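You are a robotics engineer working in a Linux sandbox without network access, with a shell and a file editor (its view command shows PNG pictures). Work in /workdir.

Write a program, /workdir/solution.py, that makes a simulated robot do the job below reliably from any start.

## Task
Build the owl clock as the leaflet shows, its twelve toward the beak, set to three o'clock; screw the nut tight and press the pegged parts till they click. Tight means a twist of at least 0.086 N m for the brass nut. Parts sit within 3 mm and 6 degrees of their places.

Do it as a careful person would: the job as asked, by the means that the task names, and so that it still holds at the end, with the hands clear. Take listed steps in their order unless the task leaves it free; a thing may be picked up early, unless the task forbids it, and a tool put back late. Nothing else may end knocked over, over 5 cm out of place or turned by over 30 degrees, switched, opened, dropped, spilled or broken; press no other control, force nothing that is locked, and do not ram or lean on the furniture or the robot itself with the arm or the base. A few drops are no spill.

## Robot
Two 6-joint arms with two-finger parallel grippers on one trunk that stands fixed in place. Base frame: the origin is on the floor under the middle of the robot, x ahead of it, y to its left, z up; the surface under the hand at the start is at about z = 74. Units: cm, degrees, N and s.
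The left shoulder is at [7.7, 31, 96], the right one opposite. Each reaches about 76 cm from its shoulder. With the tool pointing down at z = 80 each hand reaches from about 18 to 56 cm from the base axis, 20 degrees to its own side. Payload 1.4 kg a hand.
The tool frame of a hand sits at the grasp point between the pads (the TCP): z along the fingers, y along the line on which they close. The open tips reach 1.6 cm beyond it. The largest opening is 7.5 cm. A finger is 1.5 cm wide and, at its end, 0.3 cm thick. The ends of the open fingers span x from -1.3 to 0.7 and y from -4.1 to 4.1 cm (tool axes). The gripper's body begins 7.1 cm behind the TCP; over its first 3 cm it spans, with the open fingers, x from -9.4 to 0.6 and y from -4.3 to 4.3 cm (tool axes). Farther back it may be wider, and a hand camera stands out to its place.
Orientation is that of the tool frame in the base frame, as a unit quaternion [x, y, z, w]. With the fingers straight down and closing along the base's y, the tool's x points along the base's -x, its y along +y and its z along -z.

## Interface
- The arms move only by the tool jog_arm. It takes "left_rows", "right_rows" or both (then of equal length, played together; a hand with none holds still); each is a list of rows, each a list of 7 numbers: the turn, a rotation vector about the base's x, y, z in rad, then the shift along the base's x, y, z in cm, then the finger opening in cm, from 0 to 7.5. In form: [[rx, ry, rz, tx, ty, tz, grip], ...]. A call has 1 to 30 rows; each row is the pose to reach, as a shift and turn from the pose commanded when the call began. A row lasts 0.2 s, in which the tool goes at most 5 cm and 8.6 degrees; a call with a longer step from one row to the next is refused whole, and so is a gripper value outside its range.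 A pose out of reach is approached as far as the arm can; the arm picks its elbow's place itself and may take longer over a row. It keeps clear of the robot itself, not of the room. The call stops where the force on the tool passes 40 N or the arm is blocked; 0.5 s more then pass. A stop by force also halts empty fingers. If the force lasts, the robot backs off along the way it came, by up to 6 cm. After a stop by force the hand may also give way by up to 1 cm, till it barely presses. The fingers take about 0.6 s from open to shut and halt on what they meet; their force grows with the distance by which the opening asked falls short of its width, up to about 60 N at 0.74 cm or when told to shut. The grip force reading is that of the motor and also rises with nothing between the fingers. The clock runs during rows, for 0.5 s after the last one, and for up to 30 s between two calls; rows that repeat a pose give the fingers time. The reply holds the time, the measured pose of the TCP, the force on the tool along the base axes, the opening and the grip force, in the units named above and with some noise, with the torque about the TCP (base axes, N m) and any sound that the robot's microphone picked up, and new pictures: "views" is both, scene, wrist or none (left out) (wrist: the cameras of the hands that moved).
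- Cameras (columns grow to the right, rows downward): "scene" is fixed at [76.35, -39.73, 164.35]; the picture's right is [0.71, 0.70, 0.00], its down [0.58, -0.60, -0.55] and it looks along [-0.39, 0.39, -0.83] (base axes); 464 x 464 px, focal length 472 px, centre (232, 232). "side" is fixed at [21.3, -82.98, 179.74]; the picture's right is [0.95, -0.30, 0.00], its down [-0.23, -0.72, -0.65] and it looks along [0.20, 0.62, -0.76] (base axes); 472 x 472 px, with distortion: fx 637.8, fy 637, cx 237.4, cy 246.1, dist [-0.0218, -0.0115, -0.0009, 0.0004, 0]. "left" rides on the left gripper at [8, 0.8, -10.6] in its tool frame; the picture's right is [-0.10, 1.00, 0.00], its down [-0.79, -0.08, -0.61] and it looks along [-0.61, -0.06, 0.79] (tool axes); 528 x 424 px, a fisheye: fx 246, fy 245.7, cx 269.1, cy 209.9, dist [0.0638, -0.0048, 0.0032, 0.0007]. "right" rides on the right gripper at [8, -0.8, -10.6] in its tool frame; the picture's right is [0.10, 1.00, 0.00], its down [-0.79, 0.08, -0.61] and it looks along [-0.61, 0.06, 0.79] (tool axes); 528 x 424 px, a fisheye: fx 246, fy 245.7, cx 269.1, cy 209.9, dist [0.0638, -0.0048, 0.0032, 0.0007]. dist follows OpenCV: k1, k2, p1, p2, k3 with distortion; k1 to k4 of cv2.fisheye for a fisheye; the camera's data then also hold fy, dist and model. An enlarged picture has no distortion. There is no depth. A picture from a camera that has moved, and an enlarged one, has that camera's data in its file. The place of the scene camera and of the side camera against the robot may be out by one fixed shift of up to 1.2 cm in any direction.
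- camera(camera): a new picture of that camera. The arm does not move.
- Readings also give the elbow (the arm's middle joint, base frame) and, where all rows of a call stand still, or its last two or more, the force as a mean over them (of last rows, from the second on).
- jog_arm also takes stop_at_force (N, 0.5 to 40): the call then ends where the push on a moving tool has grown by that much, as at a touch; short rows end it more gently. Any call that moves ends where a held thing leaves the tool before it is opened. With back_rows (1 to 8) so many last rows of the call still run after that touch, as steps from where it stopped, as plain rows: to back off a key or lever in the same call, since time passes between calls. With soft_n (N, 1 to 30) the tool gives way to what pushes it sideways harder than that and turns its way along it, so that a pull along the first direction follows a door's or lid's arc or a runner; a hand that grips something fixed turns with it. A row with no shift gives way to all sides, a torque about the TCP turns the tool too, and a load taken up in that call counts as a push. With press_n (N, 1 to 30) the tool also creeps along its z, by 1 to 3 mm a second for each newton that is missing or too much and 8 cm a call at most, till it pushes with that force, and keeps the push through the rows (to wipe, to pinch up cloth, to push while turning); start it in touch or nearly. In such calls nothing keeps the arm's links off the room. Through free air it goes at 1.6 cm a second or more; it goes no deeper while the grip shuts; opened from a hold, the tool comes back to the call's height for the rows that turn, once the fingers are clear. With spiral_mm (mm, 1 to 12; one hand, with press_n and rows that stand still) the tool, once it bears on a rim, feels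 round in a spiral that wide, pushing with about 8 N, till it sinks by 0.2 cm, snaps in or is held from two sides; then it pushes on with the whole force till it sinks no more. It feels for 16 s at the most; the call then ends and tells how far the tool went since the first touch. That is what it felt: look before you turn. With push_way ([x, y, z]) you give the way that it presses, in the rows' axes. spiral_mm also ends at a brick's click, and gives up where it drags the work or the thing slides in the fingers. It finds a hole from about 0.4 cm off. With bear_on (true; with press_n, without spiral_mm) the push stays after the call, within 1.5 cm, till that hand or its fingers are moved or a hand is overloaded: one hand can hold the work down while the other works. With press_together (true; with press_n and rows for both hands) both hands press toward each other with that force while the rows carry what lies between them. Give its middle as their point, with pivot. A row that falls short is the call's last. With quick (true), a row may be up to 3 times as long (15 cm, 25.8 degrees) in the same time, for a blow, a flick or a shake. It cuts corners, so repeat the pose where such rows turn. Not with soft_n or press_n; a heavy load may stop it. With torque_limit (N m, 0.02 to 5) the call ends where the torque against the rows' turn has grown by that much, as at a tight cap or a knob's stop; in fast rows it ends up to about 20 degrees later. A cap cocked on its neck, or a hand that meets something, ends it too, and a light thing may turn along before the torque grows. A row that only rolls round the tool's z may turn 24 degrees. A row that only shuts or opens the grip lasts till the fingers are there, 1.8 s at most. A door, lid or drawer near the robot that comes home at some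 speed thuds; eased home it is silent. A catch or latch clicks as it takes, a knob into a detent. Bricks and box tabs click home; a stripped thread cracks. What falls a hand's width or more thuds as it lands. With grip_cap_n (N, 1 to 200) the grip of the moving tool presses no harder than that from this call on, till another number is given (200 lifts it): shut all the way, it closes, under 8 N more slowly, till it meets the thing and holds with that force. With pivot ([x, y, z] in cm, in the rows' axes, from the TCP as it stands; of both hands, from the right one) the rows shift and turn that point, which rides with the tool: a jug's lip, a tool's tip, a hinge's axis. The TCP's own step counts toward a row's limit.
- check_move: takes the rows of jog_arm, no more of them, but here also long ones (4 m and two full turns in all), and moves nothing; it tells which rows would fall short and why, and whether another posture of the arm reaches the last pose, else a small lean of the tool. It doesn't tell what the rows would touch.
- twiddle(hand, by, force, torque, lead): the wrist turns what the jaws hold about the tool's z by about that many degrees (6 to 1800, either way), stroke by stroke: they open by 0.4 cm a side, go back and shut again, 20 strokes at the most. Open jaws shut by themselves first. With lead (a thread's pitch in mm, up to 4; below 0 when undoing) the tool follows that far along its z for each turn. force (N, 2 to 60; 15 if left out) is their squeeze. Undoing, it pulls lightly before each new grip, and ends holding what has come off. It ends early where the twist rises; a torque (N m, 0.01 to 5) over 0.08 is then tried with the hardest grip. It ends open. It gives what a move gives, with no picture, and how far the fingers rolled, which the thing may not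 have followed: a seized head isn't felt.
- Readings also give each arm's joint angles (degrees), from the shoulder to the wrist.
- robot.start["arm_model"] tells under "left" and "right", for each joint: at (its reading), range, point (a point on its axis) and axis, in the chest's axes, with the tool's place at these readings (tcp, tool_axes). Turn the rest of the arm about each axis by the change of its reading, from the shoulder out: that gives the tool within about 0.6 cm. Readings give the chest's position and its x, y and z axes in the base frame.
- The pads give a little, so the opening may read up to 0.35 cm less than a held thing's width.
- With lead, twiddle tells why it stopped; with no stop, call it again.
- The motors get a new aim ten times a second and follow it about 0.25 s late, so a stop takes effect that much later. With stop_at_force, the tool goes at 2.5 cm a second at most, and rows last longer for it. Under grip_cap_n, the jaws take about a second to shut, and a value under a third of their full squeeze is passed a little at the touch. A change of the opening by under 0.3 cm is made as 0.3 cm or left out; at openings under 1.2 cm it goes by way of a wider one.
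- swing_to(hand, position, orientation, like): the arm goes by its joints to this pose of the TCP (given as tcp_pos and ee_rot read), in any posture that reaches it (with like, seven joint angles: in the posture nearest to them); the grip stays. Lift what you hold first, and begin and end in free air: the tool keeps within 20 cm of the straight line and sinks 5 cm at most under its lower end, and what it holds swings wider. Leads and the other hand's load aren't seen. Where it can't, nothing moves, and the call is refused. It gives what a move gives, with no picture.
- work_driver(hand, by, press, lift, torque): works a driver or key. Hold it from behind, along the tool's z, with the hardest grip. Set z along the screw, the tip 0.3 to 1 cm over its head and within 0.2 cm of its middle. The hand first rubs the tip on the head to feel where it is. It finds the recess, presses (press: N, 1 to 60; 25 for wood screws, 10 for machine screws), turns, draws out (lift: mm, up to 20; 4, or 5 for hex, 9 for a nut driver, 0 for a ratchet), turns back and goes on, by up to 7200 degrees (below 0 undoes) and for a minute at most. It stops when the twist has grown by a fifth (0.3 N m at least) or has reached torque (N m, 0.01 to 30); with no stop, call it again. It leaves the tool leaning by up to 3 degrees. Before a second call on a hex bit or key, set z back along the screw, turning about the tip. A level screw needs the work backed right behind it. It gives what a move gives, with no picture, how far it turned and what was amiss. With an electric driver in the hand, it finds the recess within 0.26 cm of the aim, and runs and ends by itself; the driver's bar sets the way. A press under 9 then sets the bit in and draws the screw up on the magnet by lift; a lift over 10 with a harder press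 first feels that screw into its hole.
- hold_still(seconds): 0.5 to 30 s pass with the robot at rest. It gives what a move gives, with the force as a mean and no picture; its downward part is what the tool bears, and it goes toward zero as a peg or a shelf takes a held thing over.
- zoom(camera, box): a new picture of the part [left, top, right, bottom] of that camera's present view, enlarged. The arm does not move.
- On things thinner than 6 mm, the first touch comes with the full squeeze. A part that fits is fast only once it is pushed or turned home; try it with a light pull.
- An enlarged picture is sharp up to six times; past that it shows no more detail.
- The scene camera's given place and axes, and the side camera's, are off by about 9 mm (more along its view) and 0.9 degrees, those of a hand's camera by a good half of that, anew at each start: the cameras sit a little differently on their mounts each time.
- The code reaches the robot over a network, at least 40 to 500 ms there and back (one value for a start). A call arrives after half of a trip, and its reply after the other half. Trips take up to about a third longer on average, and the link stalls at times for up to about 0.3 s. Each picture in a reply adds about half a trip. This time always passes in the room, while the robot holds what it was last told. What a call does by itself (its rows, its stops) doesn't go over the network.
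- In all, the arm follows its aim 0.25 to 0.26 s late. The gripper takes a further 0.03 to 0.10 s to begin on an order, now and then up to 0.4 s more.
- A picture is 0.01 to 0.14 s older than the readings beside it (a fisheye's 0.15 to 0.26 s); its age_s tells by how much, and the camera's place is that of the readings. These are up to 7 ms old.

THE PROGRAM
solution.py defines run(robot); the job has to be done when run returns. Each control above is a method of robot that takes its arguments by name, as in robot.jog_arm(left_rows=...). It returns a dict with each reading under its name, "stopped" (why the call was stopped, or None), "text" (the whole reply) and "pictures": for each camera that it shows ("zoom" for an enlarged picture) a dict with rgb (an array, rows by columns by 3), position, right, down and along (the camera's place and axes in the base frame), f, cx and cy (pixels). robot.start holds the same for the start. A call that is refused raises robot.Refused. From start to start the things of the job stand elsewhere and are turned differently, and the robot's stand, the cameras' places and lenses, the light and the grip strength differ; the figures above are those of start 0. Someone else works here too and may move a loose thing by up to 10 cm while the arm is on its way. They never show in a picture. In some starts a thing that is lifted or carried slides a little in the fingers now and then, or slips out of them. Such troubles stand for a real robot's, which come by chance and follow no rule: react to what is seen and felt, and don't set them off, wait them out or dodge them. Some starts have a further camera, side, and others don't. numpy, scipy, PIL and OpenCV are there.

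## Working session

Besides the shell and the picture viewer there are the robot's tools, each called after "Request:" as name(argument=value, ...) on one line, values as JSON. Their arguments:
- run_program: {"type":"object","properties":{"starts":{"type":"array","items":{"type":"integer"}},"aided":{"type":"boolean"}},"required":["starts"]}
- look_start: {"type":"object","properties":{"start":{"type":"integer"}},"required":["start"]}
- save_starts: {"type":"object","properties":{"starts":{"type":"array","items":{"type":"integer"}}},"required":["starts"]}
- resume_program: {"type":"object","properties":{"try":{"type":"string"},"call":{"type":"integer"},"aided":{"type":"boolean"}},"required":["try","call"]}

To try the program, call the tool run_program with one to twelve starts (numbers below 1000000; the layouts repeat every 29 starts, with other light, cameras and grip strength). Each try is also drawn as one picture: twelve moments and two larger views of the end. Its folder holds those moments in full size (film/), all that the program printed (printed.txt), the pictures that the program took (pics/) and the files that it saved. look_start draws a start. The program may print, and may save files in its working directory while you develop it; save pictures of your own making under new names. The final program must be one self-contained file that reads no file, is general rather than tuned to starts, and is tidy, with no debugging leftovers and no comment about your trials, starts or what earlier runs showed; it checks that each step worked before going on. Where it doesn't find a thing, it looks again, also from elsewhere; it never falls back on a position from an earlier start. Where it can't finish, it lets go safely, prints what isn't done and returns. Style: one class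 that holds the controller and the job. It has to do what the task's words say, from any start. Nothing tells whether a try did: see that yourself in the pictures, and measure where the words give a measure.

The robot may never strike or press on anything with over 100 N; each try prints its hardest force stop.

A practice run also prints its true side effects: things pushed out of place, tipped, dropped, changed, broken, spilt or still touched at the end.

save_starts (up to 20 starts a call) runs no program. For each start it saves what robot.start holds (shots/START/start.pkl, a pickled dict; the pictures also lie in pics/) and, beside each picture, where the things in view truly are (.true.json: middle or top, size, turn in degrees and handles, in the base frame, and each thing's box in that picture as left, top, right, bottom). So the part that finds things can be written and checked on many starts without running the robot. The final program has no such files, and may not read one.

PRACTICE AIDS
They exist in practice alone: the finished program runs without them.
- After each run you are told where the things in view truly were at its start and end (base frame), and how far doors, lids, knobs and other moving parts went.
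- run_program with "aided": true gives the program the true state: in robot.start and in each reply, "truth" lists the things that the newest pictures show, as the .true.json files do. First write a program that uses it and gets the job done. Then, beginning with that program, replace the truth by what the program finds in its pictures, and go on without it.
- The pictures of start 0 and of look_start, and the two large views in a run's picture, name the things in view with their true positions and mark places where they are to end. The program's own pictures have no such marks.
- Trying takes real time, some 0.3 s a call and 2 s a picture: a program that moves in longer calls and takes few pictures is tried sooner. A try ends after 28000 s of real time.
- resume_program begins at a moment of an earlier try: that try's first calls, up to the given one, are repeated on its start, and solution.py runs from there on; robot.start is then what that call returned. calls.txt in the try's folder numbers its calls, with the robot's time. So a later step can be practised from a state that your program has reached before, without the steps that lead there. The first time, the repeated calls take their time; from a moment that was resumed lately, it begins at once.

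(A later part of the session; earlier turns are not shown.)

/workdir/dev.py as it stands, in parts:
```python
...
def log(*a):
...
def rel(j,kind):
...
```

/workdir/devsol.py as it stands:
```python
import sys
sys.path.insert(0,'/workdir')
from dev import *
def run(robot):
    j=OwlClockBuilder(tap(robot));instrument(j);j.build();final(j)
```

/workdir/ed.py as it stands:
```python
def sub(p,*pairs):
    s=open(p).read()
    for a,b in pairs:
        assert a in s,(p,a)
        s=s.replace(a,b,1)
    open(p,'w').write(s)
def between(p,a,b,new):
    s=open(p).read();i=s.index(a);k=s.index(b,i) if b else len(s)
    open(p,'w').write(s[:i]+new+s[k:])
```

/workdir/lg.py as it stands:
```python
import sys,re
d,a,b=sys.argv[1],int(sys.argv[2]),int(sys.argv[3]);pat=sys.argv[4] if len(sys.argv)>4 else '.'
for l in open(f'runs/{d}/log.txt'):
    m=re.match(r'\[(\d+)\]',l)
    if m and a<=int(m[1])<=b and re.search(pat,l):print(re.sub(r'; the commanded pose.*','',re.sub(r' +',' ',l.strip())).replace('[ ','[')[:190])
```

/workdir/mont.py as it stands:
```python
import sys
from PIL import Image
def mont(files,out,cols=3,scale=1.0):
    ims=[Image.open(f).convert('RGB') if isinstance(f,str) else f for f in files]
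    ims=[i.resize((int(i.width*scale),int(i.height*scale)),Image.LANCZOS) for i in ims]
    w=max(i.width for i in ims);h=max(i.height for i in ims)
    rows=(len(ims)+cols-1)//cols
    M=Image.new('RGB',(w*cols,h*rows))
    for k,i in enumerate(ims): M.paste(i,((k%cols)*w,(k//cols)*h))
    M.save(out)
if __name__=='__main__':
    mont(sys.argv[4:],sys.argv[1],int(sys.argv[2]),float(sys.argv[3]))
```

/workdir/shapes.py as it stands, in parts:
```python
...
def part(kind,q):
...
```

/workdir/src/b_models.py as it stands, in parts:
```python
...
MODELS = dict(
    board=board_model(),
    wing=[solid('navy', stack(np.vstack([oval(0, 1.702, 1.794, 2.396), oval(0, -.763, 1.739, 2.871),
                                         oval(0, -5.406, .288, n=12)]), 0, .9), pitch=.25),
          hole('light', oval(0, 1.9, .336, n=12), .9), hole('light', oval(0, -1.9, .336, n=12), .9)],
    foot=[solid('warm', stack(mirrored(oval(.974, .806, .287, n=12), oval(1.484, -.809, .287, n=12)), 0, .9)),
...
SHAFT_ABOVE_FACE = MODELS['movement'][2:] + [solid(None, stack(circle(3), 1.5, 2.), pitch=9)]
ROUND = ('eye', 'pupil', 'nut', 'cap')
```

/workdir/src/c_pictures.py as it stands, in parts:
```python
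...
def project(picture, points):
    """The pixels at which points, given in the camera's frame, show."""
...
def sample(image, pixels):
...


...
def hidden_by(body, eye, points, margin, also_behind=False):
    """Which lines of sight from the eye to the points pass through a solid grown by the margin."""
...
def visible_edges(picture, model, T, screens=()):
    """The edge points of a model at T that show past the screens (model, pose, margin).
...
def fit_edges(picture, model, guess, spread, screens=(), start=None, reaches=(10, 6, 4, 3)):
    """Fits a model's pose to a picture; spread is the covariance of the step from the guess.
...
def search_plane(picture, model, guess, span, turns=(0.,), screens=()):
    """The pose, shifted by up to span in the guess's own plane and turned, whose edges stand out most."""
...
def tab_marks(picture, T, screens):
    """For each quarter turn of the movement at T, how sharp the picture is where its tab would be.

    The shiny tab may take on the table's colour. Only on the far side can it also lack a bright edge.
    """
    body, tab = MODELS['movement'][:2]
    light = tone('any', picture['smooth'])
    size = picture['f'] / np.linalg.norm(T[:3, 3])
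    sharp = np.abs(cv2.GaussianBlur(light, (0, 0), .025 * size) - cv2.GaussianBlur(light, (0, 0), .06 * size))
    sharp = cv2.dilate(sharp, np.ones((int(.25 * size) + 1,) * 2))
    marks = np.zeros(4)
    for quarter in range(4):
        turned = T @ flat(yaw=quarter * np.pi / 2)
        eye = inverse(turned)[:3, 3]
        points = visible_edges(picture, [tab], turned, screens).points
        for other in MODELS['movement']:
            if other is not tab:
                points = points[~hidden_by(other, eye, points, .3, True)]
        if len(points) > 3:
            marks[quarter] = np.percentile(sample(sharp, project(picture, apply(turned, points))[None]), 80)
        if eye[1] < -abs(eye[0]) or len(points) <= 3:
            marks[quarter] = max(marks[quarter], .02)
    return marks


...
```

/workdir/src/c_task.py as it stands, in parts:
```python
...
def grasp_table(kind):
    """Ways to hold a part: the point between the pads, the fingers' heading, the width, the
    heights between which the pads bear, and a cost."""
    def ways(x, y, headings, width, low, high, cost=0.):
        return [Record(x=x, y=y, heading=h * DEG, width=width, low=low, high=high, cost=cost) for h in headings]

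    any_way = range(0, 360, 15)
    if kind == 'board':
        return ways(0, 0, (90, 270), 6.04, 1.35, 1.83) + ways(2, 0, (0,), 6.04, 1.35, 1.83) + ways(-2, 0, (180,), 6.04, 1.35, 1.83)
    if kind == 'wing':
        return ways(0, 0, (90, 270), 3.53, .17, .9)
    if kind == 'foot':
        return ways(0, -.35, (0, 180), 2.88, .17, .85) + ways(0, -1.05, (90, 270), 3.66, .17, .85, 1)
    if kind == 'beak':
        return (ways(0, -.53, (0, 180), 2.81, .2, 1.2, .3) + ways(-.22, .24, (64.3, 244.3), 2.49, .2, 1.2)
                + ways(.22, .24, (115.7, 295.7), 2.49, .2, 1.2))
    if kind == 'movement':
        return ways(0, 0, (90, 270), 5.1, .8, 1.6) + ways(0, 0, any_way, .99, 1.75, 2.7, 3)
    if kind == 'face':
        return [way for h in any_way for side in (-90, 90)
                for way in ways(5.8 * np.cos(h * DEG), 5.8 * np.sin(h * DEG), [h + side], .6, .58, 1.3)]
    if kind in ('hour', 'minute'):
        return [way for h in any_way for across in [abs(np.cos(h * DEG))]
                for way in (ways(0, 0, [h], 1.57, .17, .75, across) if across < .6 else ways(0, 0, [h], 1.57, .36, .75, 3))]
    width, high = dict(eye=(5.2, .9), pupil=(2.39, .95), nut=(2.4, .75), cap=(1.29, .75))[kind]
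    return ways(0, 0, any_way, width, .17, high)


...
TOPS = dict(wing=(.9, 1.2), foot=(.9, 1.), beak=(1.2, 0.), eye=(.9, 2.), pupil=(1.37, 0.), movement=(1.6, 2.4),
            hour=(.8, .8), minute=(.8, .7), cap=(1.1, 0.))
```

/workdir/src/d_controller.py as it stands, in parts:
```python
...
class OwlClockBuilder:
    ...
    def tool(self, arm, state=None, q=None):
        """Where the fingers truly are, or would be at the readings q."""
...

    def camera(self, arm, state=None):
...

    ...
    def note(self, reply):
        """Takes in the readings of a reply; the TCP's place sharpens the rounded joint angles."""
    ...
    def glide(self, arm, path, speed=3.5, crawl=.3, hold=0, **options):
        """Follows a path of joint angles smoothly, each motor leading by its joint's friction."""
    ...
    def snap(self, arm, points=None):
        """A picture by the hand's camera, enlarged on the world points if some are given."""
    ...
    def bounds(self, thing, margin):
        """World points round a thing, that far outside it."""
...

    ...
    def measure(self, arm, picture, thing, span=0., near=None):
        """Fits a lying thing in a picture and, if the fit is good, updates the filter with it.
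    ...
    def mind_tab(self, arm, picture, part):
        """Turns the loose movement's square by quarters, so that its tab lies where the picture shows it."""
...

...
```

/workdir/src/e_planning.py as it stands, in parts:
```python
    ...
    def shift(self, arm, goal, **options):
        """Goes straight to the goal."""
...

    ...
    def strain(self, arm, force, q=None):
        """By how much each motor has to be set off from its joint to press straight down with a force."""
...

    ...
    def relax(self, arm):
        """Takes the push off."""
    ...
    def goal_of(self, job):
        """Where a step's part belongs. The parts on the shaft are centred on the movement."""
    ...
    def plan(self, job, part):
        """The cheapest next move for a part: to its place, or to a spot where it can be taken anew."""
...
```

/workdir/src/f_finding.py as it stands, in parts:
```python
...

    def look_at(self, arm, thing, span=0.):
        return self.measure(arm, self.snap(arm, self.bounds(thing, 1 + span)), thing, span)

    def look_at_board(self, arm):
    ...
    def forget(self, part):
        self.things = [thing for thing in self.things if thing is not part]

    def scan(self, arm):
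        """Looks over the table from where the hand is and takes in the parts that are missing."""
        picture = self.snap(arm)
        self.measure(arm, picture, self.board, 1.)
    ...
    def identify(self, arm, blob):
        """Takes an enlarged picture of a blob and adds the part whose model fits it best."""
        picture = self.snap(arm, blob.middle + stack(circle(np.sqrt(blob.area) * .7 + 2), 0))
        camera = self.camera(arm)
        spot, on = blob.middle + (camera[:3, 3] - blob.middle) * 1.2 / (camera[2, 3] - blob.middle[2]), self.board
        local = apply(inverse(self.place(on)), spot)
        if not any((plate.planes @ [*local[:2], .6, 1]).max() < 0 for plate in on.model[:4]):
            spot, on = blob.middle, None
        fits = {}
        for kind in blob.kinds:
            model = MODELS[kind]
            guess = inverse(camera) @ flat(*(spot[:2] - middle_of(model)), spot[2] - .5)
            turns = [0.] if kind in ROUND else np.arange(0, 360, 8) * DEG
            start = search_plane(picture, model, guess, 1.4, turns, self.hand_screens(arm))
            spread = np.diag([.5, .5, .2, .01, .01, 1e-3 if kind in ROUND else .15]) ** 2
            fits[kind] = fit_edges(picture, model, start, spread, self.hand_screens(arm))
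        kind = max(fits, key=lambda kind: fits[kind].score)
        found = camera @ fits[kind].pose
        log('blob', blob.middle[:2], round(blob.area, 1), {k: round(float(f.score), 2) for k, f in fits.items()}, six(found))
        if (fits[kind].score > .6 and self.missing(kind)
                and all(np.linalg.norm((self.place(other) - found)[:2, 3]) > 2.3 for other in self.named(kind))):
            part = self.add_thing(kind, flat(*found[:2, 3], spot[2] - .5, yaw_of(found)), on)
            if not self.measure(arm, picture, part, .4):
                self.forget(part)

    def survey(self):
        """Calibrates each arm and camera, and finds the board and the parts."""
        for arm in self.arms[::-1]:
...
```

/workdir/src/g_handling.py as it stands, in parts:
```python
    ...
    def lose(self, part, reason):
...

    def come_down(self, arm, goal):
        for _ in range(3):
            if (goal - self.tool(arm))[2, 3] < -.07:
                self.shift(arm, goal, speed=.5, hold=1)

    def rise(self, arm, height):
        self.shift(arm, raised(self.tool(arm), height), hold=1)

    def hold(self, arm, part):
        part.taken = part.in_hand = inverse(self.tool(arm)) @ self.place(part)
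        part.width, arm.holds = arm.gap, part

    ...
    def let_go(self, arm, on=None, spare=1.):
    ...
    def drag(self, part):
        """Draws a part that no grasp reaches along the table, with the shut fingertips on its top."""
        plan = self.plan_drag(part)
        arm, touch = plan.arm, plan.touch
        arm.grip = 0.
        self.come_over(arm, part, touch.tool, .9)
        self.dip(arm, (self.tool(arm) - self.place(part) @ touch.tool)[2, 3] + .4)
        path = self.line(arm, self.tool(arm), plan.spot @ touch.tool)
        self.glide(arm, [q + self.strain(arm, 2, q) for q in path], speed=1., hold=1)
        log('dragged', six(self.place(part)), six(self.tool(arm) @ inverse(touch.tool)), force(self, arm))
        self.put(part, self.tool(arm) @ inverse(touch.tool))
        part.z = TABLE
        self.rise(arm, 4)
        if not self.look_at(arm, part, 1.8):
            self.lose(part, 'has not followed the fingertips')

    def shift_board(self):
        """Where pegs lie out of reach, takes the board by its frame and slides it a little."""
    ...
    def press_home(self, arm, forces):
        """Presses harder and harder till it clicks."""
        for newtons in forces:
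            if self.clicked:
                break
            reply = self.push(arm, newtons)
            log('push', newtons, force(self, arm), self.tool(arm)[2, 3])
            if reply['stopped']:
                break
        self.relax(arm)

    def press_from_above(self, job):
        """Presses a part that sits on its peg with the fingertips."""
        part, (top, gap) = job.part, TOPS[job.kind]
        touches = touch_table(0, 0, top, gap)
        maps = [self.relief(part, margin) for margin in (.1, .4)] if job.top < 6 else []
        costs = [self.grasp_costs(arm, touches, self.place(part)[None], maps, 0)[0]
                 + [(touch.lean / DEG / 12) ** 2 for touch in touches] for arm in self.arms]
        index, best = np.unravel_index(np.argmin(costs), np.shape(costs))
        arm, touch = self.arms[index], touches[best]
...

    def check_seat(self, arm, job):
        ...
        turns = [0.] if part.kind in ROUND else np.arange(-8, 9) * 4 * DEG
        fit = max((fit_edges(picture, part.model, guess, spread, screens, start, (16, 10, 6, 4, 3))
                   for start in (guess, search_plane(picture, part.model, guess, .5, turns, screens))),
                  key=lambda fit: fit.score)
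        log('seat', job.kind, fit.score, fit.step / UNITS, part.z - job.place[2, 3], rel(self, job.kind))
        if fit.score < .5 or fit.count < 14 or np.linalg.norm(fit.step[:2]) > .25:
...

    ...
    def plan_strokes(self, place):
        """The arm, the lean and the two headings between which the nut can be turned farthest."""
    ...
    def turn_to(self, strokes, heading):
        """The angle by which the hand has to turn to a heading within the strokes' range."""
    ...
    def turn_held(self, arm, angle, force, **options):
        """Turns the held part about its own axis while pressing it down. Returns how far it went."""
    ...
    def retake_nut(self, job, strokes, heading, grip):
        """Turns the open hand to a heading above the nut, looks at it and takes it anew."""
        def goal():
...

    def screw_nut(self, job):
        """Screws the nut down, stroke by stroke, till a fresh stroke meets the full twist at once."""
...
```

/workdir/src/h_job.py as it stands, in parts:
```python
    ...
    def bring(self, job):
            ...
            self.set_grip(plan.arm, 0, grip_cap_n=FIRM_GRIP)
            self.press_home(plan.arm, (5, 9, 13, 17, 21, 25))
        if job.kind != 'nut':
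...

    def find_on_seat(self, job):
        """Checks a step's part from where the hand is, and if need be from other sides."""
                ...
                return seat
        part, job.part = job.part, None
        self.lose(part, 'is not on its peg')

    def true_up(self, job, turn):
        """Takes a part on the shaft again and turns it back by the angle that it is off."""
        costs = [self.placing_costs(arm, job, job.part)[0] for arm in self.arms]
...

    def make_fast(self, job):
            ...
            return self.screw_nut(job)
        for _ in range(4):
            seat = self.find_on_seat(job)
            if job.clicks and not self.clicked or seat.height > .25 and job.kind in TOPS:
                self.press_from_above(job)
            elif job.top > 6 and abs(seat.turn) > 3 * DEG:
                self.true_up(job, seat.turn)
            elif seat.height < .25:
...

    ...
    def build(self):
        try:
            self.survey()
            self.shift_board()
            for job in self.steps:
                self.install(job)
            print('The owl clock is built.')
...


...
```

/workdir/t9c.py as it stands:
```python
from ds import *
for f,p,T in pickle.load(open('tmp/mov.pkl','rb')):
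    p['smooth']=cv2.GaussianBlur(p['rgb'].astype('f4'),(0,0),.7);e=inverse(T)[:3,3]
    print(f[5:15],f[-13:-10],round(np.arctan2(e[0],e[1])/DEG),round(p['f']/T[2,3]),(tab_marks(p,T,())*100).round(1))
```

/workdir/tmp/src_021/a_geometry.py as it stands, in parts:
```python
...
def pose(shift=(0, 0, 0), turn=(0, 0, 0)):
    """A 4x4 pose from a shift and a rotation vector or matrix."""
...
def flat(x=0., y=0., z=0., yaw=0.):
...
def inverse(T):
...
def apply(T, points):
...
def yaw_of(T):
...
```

```bash
cd /workdir && python3 - <<'E'
from ed import *
sub('src/c_pictures.py',
("""    body, tab = MODELS['movement'][:2]
""","""    body, tab, *shaft = MODELS['movement']
"""),
("""        eye = inverse(turned)[:3, 3]
        points = visible_edges(picture, [tab], turned, screens).points
        for other in MODELS['movement']:
            if other is not tab:
                points = points[~hidden_by(other, eye, points, .3, True)]
        if len(points) > 3:
            marks[quarter] = np.percentile(sample(sharp, project(picture, apply(turned, points))[None]), 80)
        if eye[1] < -abs(eye[0]) or len(points) <= 3:
""","""        points = apply(turned, visible_edges(picture, [tab], turned).points)
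        for model, place, margin in [([body, *shaft], T, 0), *screens]:
            back = inverse(place)
            for other in model:
                points = points[~hidden_by(other, back[:3, 3], apply(back, points), .3 + margin, True)]
        if len(points) > 3:
            marks[quarter] = np.percentile(sample(sharp, project(picture, points)[None]), 80)
        eye = inverse(turned)[:3, 3]
        if eye[1] < -abs(eye[0]) or len(points) <= 3:
"""))
sub('src/f_finding.py',
("""    def look_at(self, arm, thing, span=0.):
        return self.measure(arm, self.snap(arm, self.bounds(thing, 1 + span)), thing, span)
""","""    def look_at(self, arm, thing, span=0., picture=None):
        \"\"\"Measures a thing in an enlarged picture. A wide search also checks the movement's tab.\"\"\"
        picture = picture or self.snap(arm, self.bounds(thing, 1 + span))
        fit = self.measure(arm, picture, thing, span)
        if fit and thing.kind == 'movement' and span > 1.5:
            self.mind_tab(arm, picture, thing)
        return fit
"""),
("""            if not self.measure(arm, picture, part, .4):
                self.forget(part)
""","""            if not self.measure(arm, picture, part, .4):
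                self.forget(part)
            elif kind == 'movement':
                self.mind_tab(arm, picture, part)
"""),
("""        self.things = [thing for thing in self.things if thing is not part]
""","""        self.things = [thing for thing in self.things if thing is not part]
        for job in self.steps:
            if job.part is part:
                job.part = None
"""))
sub('src/f_finding.py',("def look_at(self, arm, thing, span=0., picture=None):","def look_at(self, arm, thing, span=0.):"),
("picture = picture or self.snap(arm, self.bounds(thing, 1 + span))","picture = self.snap(arm, self.bounds(thing, 1 + span))"))
sub('src/g_handling.py',
("""    def come_down(self, arm, goal):
        for _ in range(3):
            if (goal - self.tool(arm))[2, 3] < -.07:
                self.shift(arm, goal, speed=.5, hold=1)
""","""    def come_down(self, arm, goal):
        \"\"\"Lowers the open hand to a goal, aiming beyond it by what it has fallen short.\"\"\"
        aim = goal
        for _ in range(4):
            self.shift(arm, aim, speed=.5, hold=1)
            short = (goal - self.tool(arm))[:3, 3]
            note('down', short)
            if short[2] > -.08 and np.linalg.norm(short[:2]) < .25:
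                break
            aim = pose(np.clip(.7 * short, -.25, .25)) @ aim
"""),
("self.glide(arm, [q + self.strain(arm, 2, q) for q in path], speed=1., hold=1)","self.glide(arm, [q + self.strain(arm, 5, q) for q in path], speed=1., hold=1)"),
("""        self.rise(arm, 4)
        if not self.look_at(arm, part, 1.8):
            self.lose(part, 'has not followed the fingertips')
""","""        self.relax(arm)
        self.rise(arm, 4)
        if not self.look_at(arm, part, 1.8):
            self.lose(part, 'has not kept up with the fingertips')
"""),
("""        \"\"\"Presses harder and harder till it clicks.\"\"\"
""","""        \"\"\"Presses harder and harder till it clicks.\"\"\"
"""),
("""                 + [(touch.lean / DEG / 12) ** 2 for touch in touches] for arm in self.arms]
""","""                 + [(touch.lean / DEG / 12) ** 2 + 4 * (job.kind in HANDS_OF_CLOCK) * abs(np.cos(touch.heading))
                    for touch in touches] for arm in self.arms]
"""),
("""        fit = max((fit_edges(picture, part.model, guess, spread, screens, start, (16, 10, 6, 4, 3))
                   for start in (guess, search_plane(picture, part.model, guess, .5, turns, screens))),
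                  key=lambda fit: fit.score)
""","""        model = [body for body in part.model if body.lines != 'hole' or part.kind == 'nut']
        starts = (guess, inverse(self.camera(arm)) @ flat(*goal[:3, 3], yaw_of(seat)),
                  search_plane(picture, model, guess, .5, turns, screens))
        fit = max((fit_edges(picture, model, guess, spread, screens, start, (16, 10, 6, 4, 3)) for start in starts),
                  key=lambda fit: fit.score)
"""))
between('src/g_handling.py','    def screw_nut(self, job):',None,'''    def stroke(self, job, strokes):
        """Turns the nut through one stroke, near its seat in short turns. Returns whether it is tight.

        The twist that is read includes the joints' friction, so it is set against that of earlier turns.
        """
        arm, nut, seat = strokes.arm, job.part, job.place[2, 3]
        height, firm = min(self.place(nut)[2, 3] - TABLE - seat, NUT_RUN), 0
        for _ in range(30):
            left = self.turn_to(strokes, strokes.end)
            if firm == 2 or left > -5 * DEG:
                break
            far = (height - .07) / NUT_PITCH * 2 * np.pi
            angle = max(left, -5 * DEG if firm else min(-far, -15 * DEG))
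            height += self.turn_held(arm, angle, 3 if height > .45 else 1, speed=3 if far > 1 else 1) / (2 * np.pi) * NUT_PITCH
            self.twists.append(self.reply[arm.hand + '_ft_torque'][2])
            firm = firm + 1 if self.twists[-1] > np.percentile(self.twists, 40) + NUT_TWIST else 0
            log('turned', round(height, 3), angle / DEG, self.twists[-1], firm, rel(self, 'nut'))
        self.relax(arm)
        self.let_go(arm, self.board, 2.)
        nut.z = seat + max(0, height)
        return firm == 2

    def screw_nut(self, job):
        """Screws the nut down stroke by stroke. The fingers slip on it before the thread takes harm."""
        strokes = self.plan_strokes(self.goal_of(job))
        arm, grip = strokes.arm, NUT_GRIP
        for _ in range(int(20 * np.pi / (strokes.start - strokes.end + .1)) + 6):
            if arm.holds is None:
                self.retake_nut(job, strokes, strokes.start, grip)
            if self.stroke(job, strokes):
                return self.rise(arm, 3)
            if job.part.z <= job.place[2, 3]:
                grip = min(grip + 5, FIRM_GRIP)
        raise RuntimeError('the nut does not get tight')
''')
sub('src/b_models.py',("ROUND = ('eye', 'pupil', 'nut', 'cap')\n","ROUND, POINTERS = ('eye', 'pupil', 'nut', 'cap'), ('hour', 'minute')\n"))
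sub('src/g_handling.py',("HANDS_OF_CLOCK","POINTERS"))
sub('src/c_task.py',("if kind in ('hour', 'minute'):","if kind in POINTERS:"))
sub('src/h_job.py',
("self.press_home(plan.arm, (5, 9, 13, 17, 21, 25))","self.press_home(plan.arm, (5, 9, 13, 17, 21, 25)[:4 if job.kind in POINTERS else 6])"),
("""        part, job.part = job.part, None
        self.lose(part, 'is not on its peg')
""","""        self.lose(job.part, 'is not on its peg')
"""),
('"""Takes a part on the shaft again and turns it back by the angle that it is off."""','"""Takes the loose face again and turns it back by the angle that it is off."""'),
("""        for _ in range(4):
            seat = self.find_on_seat(job)
            if job.clicks and not self.clicked or seat.height > .25 and job.kind in TOPS:
                self.press_from_above(job)
            elif job.top > 6 and abs(seat.turn) > 3 * DEG:
""","""        if job.kind in POINTERS and not self.clicked:
            self.press_from_above(job)
        for _ in range(4):
            seat = self.find_on_seat(job)
            if job.clicks and not self.clicked or seat.height > .25 and job.kind in TOPS:
                self.press_from_above(job)
            elif job.kind == 'face' and abs(seat.turn) > 2 * DEG:
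"""))
E
grep -n "def press_from_above" -A26 src/g_handling.py | head -30; python3 t9c.py | head -4; cp devsol.py solution.py
```

```text
240:    def press_from_above(self, job):
241-        """Presses a part that sits on its peg with the fingertips."""
242-        part, (top, gap) = job.part, TOPS[job.kind]
243-        touches = touch_table(0, 0, top, gap)
244-        maps = [self.relief(part, margin) for margin in (.1, .4)] if job.top < 6 else []
245-        costs = [self.grasp_costs(arm, touches, self.place(part)[None], maps, 0)[0]
246-                 + [(touch.lean / DEG / 12) ** 2 + 4 * (job.kind in POINTERS) * abs(np.cos(touch.heading))
247-                    for touch in touches] for arm in self.arms]
248-        index, best = np.unravel_index(np.argmin(costs), np.shape(costs))
249-        arm, touch = self.arms[index], touches[best]
250-        arm.grip = gap
251-        self.travel(arm, raised(self.place(part) @ touch.tool, 3), hold=1)
252-        if not self.look_at_board(arm):
253-            self.seek_board(arm)
254-            self.travel(arm, raised(self.place(part) @ touch.tool, 3), hold=1)
255-        for _ in range(8):
256-            self.approach(arm, raised(self.place(part) @ touch.tool, .6))
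257-            miss, arc = (self.place(part) @ touch.tool - self.tool(arm))[:3, 3], self.slopes(arm)[:3, 1]
258-            if np.linalg.norm(miss - arc * miss[2] / arc[2]) < .15:
259-                break
260-        self.dip(arm, 1.)
261-        self.press_home(arm, (6, 12, 17, 22, 26, 30, 34) if job.clicks else (4, 8))
262-        self.rise(arm, 3)
263-
264-    def check_seat(self, arm, job):
265-        """Looks at a part on its peg. Returns how high above its seat it sits and how far it is turned."""
266-        part = job.part
018_start0 717 -179 39 [7.5 0.4 0.5 0.6]
018_start0 719 -176 60 [ 2.   1.2  0.5 15.2]
018_start0 724 -175 49 [2.  4.2 0.5 6. ]
018_start0 726 -175 58 [2.  4.7 0.8 8. ]
```

```bash
cd /workdir && python3 - <<'E'
from ed import *
sub('src/g_handling.py',("""            firm = firm + 1 if self.twists[-1] > np.percentile(self.twists, 40) + NUT_TWIST else 0
""","""            firm = firm + 1 if height < .15 and self.twists[-1] > np.percentile(self.twists, 40) + NUT_TWIST else 0
"""))
sub('src/h_job.py',("""            self.survey()
            self.shift_board()
            for job in self.steps:
""","""            self.survey()
            self.shift_board()
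            for job in self.steps:
"""))
E
python3 -c "import dev"
```

```text
(no output)
```

Request:
run_program(starts=[3,4,7,9], aided=true)

```text
start 3: the program ran to its end; ended at 1445 s after 739 calls; force stops 0; side effects: none; picture: runs/027_start3/film.png
truly, at the start (base frame, cm): owl board middle [46.1, 14.0, 75.4], turned -93.0 degrees; clock face middle [55.1, 37.3, 74.7], turned -147.0 degrees; eye disc middle [38.5, -3.3, 74.4], turned 13.0 degrees; eye disc middle [47.4, -25.0, 74.4], turned 5.0 degrees; clock movement middle [30.4, 33.2, 76.6], turned 173.0 degrees; brass nut middle [43.5, 59.1, 74.4], turned 165.0 degrees; hour hand middle [30.2, 44.3, 74.4], turned -51.0 degrees; minute hand middle [40.3, 51.2, 74.4], turned -22.0 degrees; centre cap middle [35.7, 56.0, 74.5], turned -58.0 degrees; owl wing middle [53.7, -5.2, 74.4], turned -52.0 degrees; owl pupil middle [27.5, -3.7, 74.7], turned -138.0 degrees; owl foot middle [41.8, -18.2, 74.5], turned 15.0 degrees; owl wing middle [60.2, -27.9, 74.4], turned 49.0 degrees; owl pupil middle [34.9, -22.6, 74.7], turned 70.0 degrees; owl foot middle [47.7, -34.5, 74.5], turned -110.0 degrees; owl beak middle [27.8, 1.7, 74.6], turned -6.0 degrees
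truly, at the end (base frame, cm): owl board middle [46.1, 14.0, 75.4], turned -93.0 degrees; clock face middle [42.1, 14.2, 77.5], turned -94.0 degrees; eye disc middle [53.4, 10.0, 75.7], turned 100.0 degrees; eye disc middle [53.8, 17.1, 75.7], turned -131.0 degrees; clock movement middle [42.8, 14.2, 77.8], turned -93.0 degrees; brass nut middle [42.1, 14.3, 77.6], turned 129.0 degrees; hour hand middle [42.0, 12.9, 78.5], turned -94.0 degrees; minute hand middle [44.2, 14.1, 79.4], turned -94.0 degrees; centre cap middle [42.1, 14.3, 80.4], turned -154.0 degrees; owl wing middle [41.5, 5.5, 75.7], turned -93.0 degrees; owl pupil middle [53.4, 10.0, 76.8], turned 97.0 degrees; owl foot middle [33.9, 18.2, 75.7], turned -93.0 degrees; owl wing middle [42.5, 23.1, 75.7], turned -93.0 degrees; owl pupil middle [53.8, 17.2, 76.8], turned 97.0 degrees; owl foot middle [33.5, 11.4, 75.7], turned -93.0 degrees; owl beak middle [49.9, 13.8, 75.8], turned -93.0 degrees
[113] Trying again: the wing has gone from under the hand.
[737] The owl clock is built.
[739] END {'wing': [[1.2, 0.0], [1.2, 0.0]], 'foot': [[1.2, 0.0], [1.2, 0.0]], 'beak': [[1.2, 0.0]], 'eye': [[1.2, -167.0], [1.2, -38.0]], 'pupil': [[2.1, -170.0], [2.1, -170.0]], 'movement': [[1.2, 0.0]], 'face': [[2.8, -1.0]], 'nut': [[3.2, -138.0]], 'hour': [[4.1, -91.0]], 'minute': [[5.0, -1.0]], 'cap': [[5.8, -61.0]]}

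start 4: the program ran to its end; ended at 961 s after 544 calls; force stops 0; side effects: none; picture: runs/027_start4/film.png
truly, at the start (base frame, cm): owl board middle [57.4, 9.4, 75.4], turned 1.0 degrees; clock face middle [57.7, 41.2, 74.7], turned -102.0 degrees; eye disc middle [58.2, -37.5, 74.4], turned 53.0 degrees; eye disc middle [41.3, -15.4, 74.4], turned 40.0 degrees; clock movement middle [39.5, 60.3, 76.6], turned -166.0 degrees; brass nut middle [45.3, 37.1, 74.4], turned -137.0 degrees; hour hand middle [39.2, 40.3, 74.4], turned 57.0 degrees; minute hand middle [54.6, 27.4, 74.4], turned -81.0 degrees; centre cap middle [42.2, 23.6, 74.5], turned -87.0 degrees; owl wing middle [67.9, -27.7, 74.4], turned 27.0 degrees; owl pupil middle [61.4, -13.6, 74.7], turned 146.0 degrees; owl foot middle [39.2, -30.9, 74.5], turned 99.0 degrees; owl wing middle [52.5, -12.5, 74.4], turned 107.0 degrees; owl pupil middle [41.7, -25.6, 74.7], turned 70.0 degrees; owl foot middle [55.6, -29.7, 74.5], turned 67.0 degrees; owl beak middle [33.2, -29.8, 74.6], turned -30.0 degrees
truly, at the end (base frame, cm): owl board middle [53.5, 8.7, 75.4], turned -22.0 degrees; clock face middle [57.7, 41.2, 74.7], turned -102.0 degrees; eye disc middle [52.9, 17.0, 75.7], turned -14.0 degrees; eye disc middle [59.6, 14.4, 75.7], turned 62.0 degrees; clock movement middle [52.8, 5.3, 78.4], turned -21.0 degrees; brass nut middle [45.3, 37.1, 74.4], turned -137.0 degrees; hour hand middle [39.2, 40.3, 74.4], turned 57.0 degrees; minute hand middle [54.6, 27.4, 74.4], turned -81.0 degrees; centre cap middle [42.2, 23.6, 74.5], turned -87.0 degrees; owl wing middle [43.8, 8.2, 75.7], turned -21.0 degrees; owl pupil middle [52.9, 17.1, 76.8], turned 84.0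 degrees; owl foot middle [52.0, -4.1, 75.7], turned -22.0 degrees; owl wing middle [60.1, 1.7, 75.7], turned -22.0 degrees; owl pupil middle [59.6, 14.4, 76.8], turned 111.0 degrees; owl foot middle [45.7, -1.6, 75.7], turned -22.0 degrees; owl beak middle [54.9, 12.3, 75.8], turned -22.0 degrees
[502] Trying again: the movement is not on its peg.
[542] Giving up: no movement is to be seen. Not done: movement, face, nut, hour, minute, cap.
[544] END {'wing': [[1.2, 1.0], [1.2, 0.0]], 'foot': [[1.2, 0.0], [1.2, 0.0]], 'beak': [[1.2, 0.0]], 'eye': [[1.2, 8.0], [1.2, 84.0]], 'pupil': [[2.1, 106.0], [2.1, 133.0]], 'movement': [[1.8, 1.0]], 'face': [], 'nut': [], 'hour': [], 'minute': [], 'cap': []}

start 7: the program ran to its end; ended at 1647 s after 871 calls; force stops 0; side effects: none; picture: runs/027_start7/film.png
truly, at the start (base frame, cm): owl board middle [50.3, 19.3, 75.4], turned -88.0 degrees; clock face middle [55.3, 41.6, 74.7], turned -82.0 degrees; eye disc middle [55.7, -21.6, 74.4], turned 69.0 degrees; eye disc middle [60.9, -2.5, 74.4], turned 81.0 degrees; clock movement middle [42.3, 38.8, 76.6], turned -18.0 degrees; brass nut middle [67.1, 61.1, 74.4], turned -57.0 degrees; hour hand middle [52.3, 53.8, 74.4], turned 11.0 degrees; minute hand middle [68.9, 36.6, 74.4], turned -169.0 degrees; centre cap middle [68.2, 27.9, 74.5], turned 69.0 degrees; owl wing middle [47.1, 2.1, 74.4], turned 93.0 degrees; owl pupil middle [54.9, -2.9, 74.7], turned -10.0 degrees; owl foot middle [57.2, -11.3, 74.5], turned -21.0 degrees; owl wing middle [38.9, -21.9, 74.4], turned 122.0 degrees; owl pupil middle [47.8, -17.0, 74.7], turned -148.0 degrees; owl foot middle [31.6, -3.5, 74.5], turned -155.0 degrees; owl beak middle [46.2, -3.9,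 74.6], turned -56.0 degrees
truly, at the end (base frame, cm): owl board middle [50.1, 19.2, 75.4], turned -88.0 degrees; clock face middle [46.2, 19.2, 77.5], turned -87.0 degrees; eye disc middle [57.8, 15.9, 75.7], turned 57.0 degrees; eye disc middle [57.5, 23.1, 75.7], turned -120.0 degrees; clock movement middle [46.9, 19.1, 77.8], turned -88.0 degrees; brass nut middle [46.2, 19.1, 77.6], turned 82.0 degrees; hour hand middle [46.2, 17.8, 78.5], turned -88.0 degrees; minute hand middle [48.3, 19.2, 79.4], turned -88.0 degrees; centre cap middle [46.2, 19.1, 80.4], turned 72.0 degrees; owl wing middle [46.4, 10.3, 75.7], turned -88.0 degrees; owl pupil middle [57.5, 23.1, 76.8], turned 158.0 degrees; owl foot middle [37.6, 22.2, 75.7], turned -87.0 degrees; owl wing middle [45.8, 27.9, 75.7], turned -88.0 degrees; owl pupil middle [57.8, 15.9, 76.8], turned -72.0 degrees; owl foot middle [37.8, 15.4, 75.7], turned -87.0 degrees; owl beak middle [53.9, 19.4, 75.8], turned -88.0 degrees
[148] Trying again: the wing is not where it was.
[869] The owl clock is built.
[871] END {'wing': [[1.2, 0.0], [1.2, 0.0]], 'foot': [[1.2, 1.0], [1.2, 1.0]], 'beak': [[1.2, 0.0]], 'eye': [[1.2, 145.0], [1.2, -32.0]], 'pupil': [[2.1, -114.0], [2.1, 16.0]], 'movement': [[1.2, 0.0]], 'face': [[2.8, 1.0]], 'nut': [[3.2, 170.0]], 'hour': [[4.1, -90.0]], 'minute': [[5.0, 0.0]], 'cap': [[5.8, 160.0]]}

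start 9: the program ran to its end; ended at 807 s after 345 calls; force stops 0; side effects: none; picture: runs/027_start9/film.png
truly, at the start (base frame, cm): owl board middle [41.2, 6.9, 75.4], turned -87.0 degrees; clock face middle [47.4, 54.6, 74.7], turned 62.0 degrees; eye disc middle [33.0, -17.2, 74.4], turned -131.0 degrees; eye disc middle [43.9, -43.6, 74.4], turned -15.0 degrees; clock movement middle [42.6, 27.9, 76.6], turned -115.0 degrees; brass nut middle [29.5, 48.4, 74.4], turned 16.0 degrees; hour hand middle [63.2, 27.3, 74.4], turned 38.0 degrees; minute hand middle [30.7, 25.9, 74.4], turned -82.0 degrees; centre cap middle [36.9, 36.0, 74.5], turned -11.0 degrees; owl wing middle [62.3, 0.1, 74.4], turned 145.0 degrees; owl pupil middle [37.6, -32.7, 74.7], turned 159.0 degrees; owl foot middle [47.4, -21.9, 74.5], turned 101.0 degrees; owl wing middle [69.5, -23.6, 74.4], turned 156.0 degrees; owl pupil middle [49.1, -33.2, 74.7], turned -125.0 degrees; owl foot middle [33.7, -44.5, 74.5], turned 50.0 degrees; owl beak middle [42.6, -31.4, 74.6], turned -59.0 degrees
truly, at the end (base frame, cm): owl board middle [41.2, 6.9, 75.4], turned -87.0 degrees; clock face middle [47.4, 54.6, 74.7], turned 62.0 degrees; eye disc middle [33.0, -17.2, 74.4], turned -131.0 degrees; eye disc middle [43.9, -43.6, 74.4], turned -15.0 degrees; clock movement middle [42.6, 27.9, 76.6], turned -115.0 degrees; brass nut middle [29.5, 48.4, 74.4], turned 16.0 degrees; hour hand middle [63.2, 27.3, 74.4], turned 38.0 degrees; minute hand middle [30.7, 25.9, 74.4], turned -82.0 degrees; centre cap middle [36.9, 36.0, 74.5], turned -11.0 degrees; owl wing middle [37.6, -2.1, 75.7], turned -87.0 degrees; owl pupil middle [37.6, -32.7, 74.7], turned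 159.0 degrees; owl foot middle [47.4, -21.9, 74.5], turned 101.0 degrees; owl wing middle [69.8, -23.7, 74.4], turned 158.0 degrees; owl pupil middle [49.1, -33.2, 74.7], turned -125.0 degrees; owl foot middle [33.7, -44.5, 74.5], turned 50.0 degrees; owl beak middle [42.6, -31.4, 74.6], turned -59.0 degrees
[168] Trying again: the wing has not kept up with the fingertips.
[181] Trying again: the wing has not kept up with the fingertips.
[196] Trying again: the wing has not kept up with the fingertips.
[211] Trying again: the wing has not kept up with the fingertips.
[224] Trying again: the wing has not kept up with the fingertips.
[237] Trying again: the wing has not kept up with the fingertips.
[250] Trying again: the wing has not kept up with the fingertips.
[263] Trying again: the wing has not kept up with the fingertips.
[276] Trying again: the wing has not kept up with the fingertips.
[289] Trying again: the wing has not kept up with the fingertips.
[302] Trying again: the wing has not kept up with the fingertips.
[315] Trying again: the wing has not kept up with the fingertips.
[328] Trying again: the wing has not kept up with the fingertips.
[343] Trying again: the wing has not kept up with the fingertips.
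[343] Giving up: the wing cannot be put in its place. Not done: wing, foot, foot, beak, eye, eye, pupil, pupil, movement, face, nut, hour, minute, cap.
[345] END {'wing': [[1.2, 0.0]], 'foot': [], 'beak': [], 'eye': [], 'pupil': [], 'movement': [], 'face': [], 'nut': [], 'hour': [], 'minute': [], 'cap': []}
```

```bash
cd /workdir; python3 lg.py 027_start4 76 100 'cost|shift|gripped'; python3 lg.py 027_start4 455 545 | head -40; echo; python3 lg.py 027_start9 150 200; grep -E "^\[(15[5-9]|16[0-9])\]" runs/027_start9/notes.txt | cut -c1-150
```

```text
[77] working cost 149.62
[77] after shift 34.1 [-3.93 -1.05 0. 0. 0. -24. ] 32.0
[83] gripped at [0.02 0.08 -0.05 0.06 0.23 0.08] gap 6.09 6.04
[86] board shifted [-1.12 -1.33 0.08 -1.02 2.3 -3.38] [0.22 -0.29 -0.03 -1.4 1.74 0.77]
[99] gripped at [0.02 -0.02 -0.06 0.05 -0.11 0.22] gap 3.47 3.53
[457] seat pupil 0.82 [-0.03 0.03 0.07 -0.03 -0.07 -0. ] 0.02 [([-3.7, 11.51, 2.1, 106.0], 0), ([3.52, 11.52, 2.1, 133.0], 0)]
[457] DONE 8 pupil [([-3.7, 11.51, 2.1, 106.0], 0), ([3.52, 11.52, 2.1, 133.0], 0)]
[457] CHECKPOINT step8
[457] plan movement left 8.0 3.11 [38.65 61.02 -166.18] False
[460] tab [14.69 0.54 2. 0.53]
[464] gripped at [0.22 0.16 0.33 -0.1 0.16 0.25] gap 5.13 5.1
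[467] lifted [-0. -0.27 0.41 -0.04 0.09 0.11] [-0.01 -0.29 0.37 0.49 0.04 0.04] 0.77
[477] dip movement 0 1 [0.07 -0.1 ] -0.13 -0.08
[479] surprise board 54.34 [0.31 -0.1 0.27 -0.07 -0.45 -0.08]
[480] SLID movement [-0.02 -0. -0.35 0.17 0.49 -0.28] 0.8
[484] dip movement 1 2 [0.07 0.12] 0.21 0.25
[486] push 5 [4.9 -3. 10. ] 77.88
[487] push 9 [-7.2 5.3 11.3] 77.71
[488] push 13 [0.6 -1. 16.4] 77.68
[489] push 17 [1.6 0.6 21.3] 77.61
[490] push 21 [-4.7 3.5 23.5] 77.52
[491] push 25 [-0.2 0.7 27.7] 77.31
[496] seat movement 0.15 [0.31 -0.02 0.22 1.86 4.42 27.35] 0.53 [([0.64, -0.16, 1.8, 1.0], 0)]
[499] seat movement 0.38 [0.19 0.16 0.96 -0.94 0.3 21.27] 0.53 [([0.64, -0.16, 1.8, 1.0], 0)]
[502] seat movement 0.38 [0.11 -0.19 0.76 2.73 1.08 0.82] 0.53 [([0.64, -0.16, 1.8, 1.0], 0)]
[502] PRINT Trying again: the movement is not on its peg.
[542] PRINT Giving up: no movement is to be seen. Not done: movement, face, nut, hour, minute, cap.
[544] PRINT END {'wing': [[1.2, 1.0], [1.2, 0.0]], 'foot': [[1.2, 0.0], [1.2, 0.0]], 'beak': [[1.2, 0.0]], 'eye': [[1.2, 8.0], [1.2, 84.0]], 'pupil': [[2.1, 106.0], [2.1, 133.0]], 'movement'

[151] seat wing 0.49 [0.01 -0.04 0.07 -0.09 -0.09 0.02] 0.02 [([8.8, 0.68, 1.2, 0.0], 0)]
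[154] seat wing 0.48 [0.01 -0.03 0.08 -0.07 -0.2 0.14] 0.02 [([8.8, 0.68, 1.2, 0.0], 0)]
[157] seat wing 0.93 [-0.01 -0. 0.01 -0.09 0.04 0.14] 0.02 [([8.8, 0.68, 1.2, 0.0], 0)]
[157] DONE 0 wing [([8.8, 0.68, 1.2, 0.0], 0)]
[157] CHECKPOINT step0
[157] plan wing left 0.0 inf [69.16 -24.7 156.01] False
[165] dragged [69.14 -24.67 74. 0. 0. 155.97] [55.8 -25.85 73.04 1.02 -0.56 155.99] [6.9 0.1 -1.4]
[168] PRINT Trying again: the wing has not kept up with the fingertips.
[171] blob [44.92 -2.69] 23.4 {'wing': 0.14} [45.19 -2.68 73.88 0.18 0.19 105.89]
[172] blob [69.28 -24.44] 31.8 {'wing': 1.0} [69.25 -24.67 73.94 -0.04 -0.19 156.02]
[172] plan wing left 0.0 inf [69.19 -24.67 156.01] False
[178] dragged [69.18 -24.66 74. 0. 0. 156.02] [55.78 -25.71 73.07 1.29 -0.69 156.07] [6.9 -0.1 -1.5]
[181] PRINT Trying again: the wing has not kept up with the fingertips.
[184] blob [44.9 -2.7] 23.1 {'wing': 0.14} [45.16 -2.74 73.96 0.02 0.07 105.68]
[185] blob [69.33 -24.44] 31.5 {'wing': 1.0} [69.26 -24.68 73.94 -0.04 -0.22 156.2 ]
[185] plan wing left 0.0 inf [69.2 -24.69 156.19] False
[193] dragged [69.2 -24.68 74. 0. 0. 156.2 ] [55.84 -25.67 73.08 1.19 -0.33 156.3 ] [7.5 0.5 -1.1]
[196] PRINT Trying again: the wing has not kept up with the fingertips.
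[199] blob [44.98 -2.68] 23.4 {'wing': 0.16} [45.14 -2.83 74.04 0.04 -0.05 105.28]
[200] blob [69.36 -24.41] 31.7 {'wing': 1.0} [69.29 -24.69 73.94 -0.02 -0.18 156.23]
[200] plan wing left 0.0 inf [69.24 -24.7 156.23] False
[160] approach [-0.2  -0.06  1.14 -1.08 -0.13 -0.1 ] [-0.22  0.13 -0.39]
[162] approach [-0.   -0.15  0.41 -0.33  0.1   0.08] [-0.05  0.01 -0.03]
```

```bash
cd /workdir && cat dips.py; python3 dips.py 027; for s in 3 7; do grep -E "turned|tab" runs/027_start$s/log.txt | sed -E 's/ +/ /g; s/\[\(\[.*//' | awk '{printf "%s | ", $0} END {print ""}' | sed -E 's/\[[0-9]+\] turned //g' | cut -c1-1300; done
```

```text
import sys,re,glob,numpy as np
rows={}
for d in sorted(sum((glob.glob(f'runs/{p}*') for p in sys.argv[1:]),[])):
    arm=lean=None;seq=[];L=open(d+'/log.txt').read().splitlines()
    for l in L:
        m=re.match(r'\[\d+\] plan (\w+) (\w+) ([\d.]+)',l)
        if m:arm,lean=m[2][0],m[3][:-2]
        m=re.match(r'\[(\d+)\] dip (\w+) (\d+) (\d+) \[\s*(\S+)\s+(\S+?)\s*\] (\S+) (\S+)',l)
        if m:
            if m[3]=='0':seq=[];rows.setdefault(m[2],[]).append((d[5:].replace('_start','/'),m[1],arm+lean,seq))
            seq.append((float(m[5]),float(m[6]),float(m[8])>.24,int(m[4])))
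for k,v in rows.items():
    print(k,' | '.join(f"{d}@{c} {a} n{len(s)} "+(f"({s[-1][0]*10:.1f},{s[-1][1]*10:.1f})" if s[-1][2] else 'FAIL') for d,c,a,s in v))
print('approaches per dip',np.mean([x[3]+1 for v in rows.values() for r in v for x in r[3]]).round(1))
wing 027/3@100 r24 n1 (-0.8,0.3) | 027/3@157 l8 n1 (-0.7,0.3) | 027/4@141 r39 n1 (0.6,0.3) | 027/4@189 l8 n1 (0.6,0.2) | 027/7@115 l8 n1 (0.1,0.1) | 027/7@189 l0 n1 (0.2,-0.1) | 027/9@143 r8 n1 (-0.6,-0.2)
foot 027/3@190 r8 n1 (0.1,0.7) | 027/3@237 l8 n1 (-0.6,-0.5) | 027/4@220 r16 n1 (-0.4,0.4) | 027/4@246 r8 n1 (-0.3,-0.3) | 027/7@218 l8 n1 (-0.5,-0.3) | 027/7@263 l8 n1 (-0.3,-0.6)
beak 027/3@268 l8 n1 (-0.0,-0.1) | 027/4@291 l16 n2 (0.7,-0.3) | 027/7@293 l16 n1 (0.5,0.7)
eye 027/3@303 l0 n1 (0.2,0.0) | 027/3@347 l8 n1 (0.1,0.8) | 027/4@321 l24 n1 (-0.5,0.3) | 027/4@361 l8 n1 (-0.1,0.1) | 027/7@343 l16 n1 (0.1,0.1) | 027/7@386 l0 n3 (-0.8,-0.0)
pupil 027/3@370 l0 n1 (-0.4,0.1) | 027/3@415 l8 n1 (0.3,0.3) | 027/4@400 l24 n1 (0.2,0.0) | 027/4@449 l8 n1 (0.1,0.2) | 027/7@443 l16 n1 (-0.1,-0.5) | 027/7@492 l0 n3 (-0.1,-0.1)
movement 027/3@450 l8 n2 (-0.6,-0.4) | 027/4@477 l8 n2 (0.7,1.2) | 027/7@531 l8 n1 (0.0,0.5)
face 027/3@483 l8 n1 (0.6,-1.1) | 027/7@561 l8 n1 (-0.8,1.2)
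nut 027/3@505 l0 n1 (0.3,-1.2) | 027/7@604 l0 n1 (0.0,-0.9)
hour 027/3@644 l8 n1 (-0.3,-0.1) | 027/7@763 l16 n1 (0.4,0.6)
minute 027/3@681 l8 n1 (0.2,0.0) | 027/7@805 l8 n3 (1.2,0.3)
cap 027/3@711 l8 n4 (-1.6,0.3) | 027/7@860 l8 n1 (-0.1,0.1)
approaches per dip 2.5
[70] tab [ 2. 1.16 1.19 13.04] | [426] tab [11.87 1.73 1.7 1.39] | 0.44 -204.61 0.05 0  | 0.42 -220.14 0.08 0  | 0.37 -219.82 0.02 0  | 0.33 -220.29 0.1 0  | 0.28 -220.03 0.05 0  | 0.23 -219.62 0.07 0  | 0.17 -219.53 0.08 0  | 0.12 -220.15 0.07 0  | 0.07 -210.39 0.09 0  | 0.07 -10.05 0.06 0  | 0.07 -20.41 0.09 0  | 0.07 -15.0 0.07 0  | 0.06 -15.0 0.06 0  | 0.06 -15.0 0.03 0  | 0.05 -15.0 0.04 0  | 0.05 -15.0 0.02 0  | 0.05 -15.0 0.09 0  | 0.04 -15.0 0.05 0  | 0.04 -15.0 0.06 0  | 0.03 -15.0 0.05 0  | 0.03 -15.0 0.06 0  | 0.02 -15.0 0.03 0  | 0.02 -15.0 0.1 0  | 0.02 -15.0 0.2 1  | 0.02 -5.0 0.24 2  | 
[69] tab [8.23 0.33 0.39 2. ] | [515] tab [7.91 0.42 0.55 0.63] | 0.54 -201.66 0.11 0  | 0.51 -219.71 0.02 0  | 0.46 -219.7 0.08 0  | 0.42 -219.84 0.07 0  | 0.36 -220.36 0.06 0  | 0.31 -219.84 0.06 0  | 0.26 -219.67 0.06 0  | 0.18 -219.88 0.05 0  | 0.11 -220.09 0.05 0  | 0.07 -163.41 0.03 0  | 0.07 -15.0 0.05 0  | 0.06 -15.0 0.05 0  | 0.06 -15.0 0.05 0  | 0.05 -13.31 0.08 0  | 0.06 -15.0 0.05 0  | 0.05 -15.0 0.06 0  | 0.05 -15.0 0.05 0  | 0.04 -15.0 0.06 0  | 0.04 -15.0 0.08 0  | 0.04 -15.0 0.1 0  | 0.03 -15.0 0.03 0  | 0.03 -15.0 0.06 0  | 0.02 -15.0 0.09 0  | 0.02 -15.0 0.08 0  | 0.02 -15.0 0.25 1  | 0.02 -5.0 0.24 2  | 
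```

```bash
cd /workdir && ls runs/027_start4/fits | awk -F_ '$1>=460 && $1<=502' | grep jpg | tr '\n' ' '; grep -E "^\[(46[0-9]|47[0-9]|48[0-4])\]" runs/027_start4/notes.txt | sed -E 's/ +/ /g' | cut -c1-150; python3 mont.py tmp/m.png 4 1 $(ls runs/027_start4/fits/*.jpg | awk -F/ '{split($4,a,"_"); if (a[1]>=463 && a[1]<=496 && $4 ~ /movement/) print}' | head -7) $(ls runs/027_start9/fits/016[3-8]*.jpg | head -1)
```

```text
0460_movement.jpg 0462_movement.jpg 0465_movement.jpg 0467_movement.jpg 0470_board.jpg 0471_board.jpg 0471_movement.jpg 0473_board.jpg 0474_board.jpg 0474_movement.jpg 0479_board.jpg 0480_board.jpg 0480_movement.jpg 0495_board.jpg 0496_fingers.jpg 0498_board.jpg 0499_fingers.jpg 0501_board.jpg 0502_fingers.jpg [461] approach [-0.01 -0.1 0.06 0.11 0.11 -0.02] [-0.05 0. 0.05]
[463] down [0.12 0.21 0.36]
[471] look [0.72, None] [ 0. 0.01 -0.13 -2.48 0.04 -0.27]
[472] approach [ 0.14 -0.01 -0.61 0.05 -0.07 0.05] [ 0.11 -0.22 0.26]
[474] look [0.78, None] [ 0.02 0.05 -0.2 -0.65 -0.13 -0.2 ]
[475] approach [-0.11 0.3 -0.81 0.33 -0.05 -0.07] [0.14 0.02 0.09]
[478] approach [-0.02 0.14 -0.58 0.56 -0.16 -0.11] [-0.03 -0.02 0.13]
[480] look [0.8, None] [0. 0. 0. 0. 0. 0.]
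[481] approach [ 0.09 -1.05 2.68 -0.81 0.25 -0.03] [-0.4 0.23 -0.26]
[482] approach [-0.11 -0.12 -0.38 0.51 -0.05 -0.04] [0. 0.1 0.24]
```

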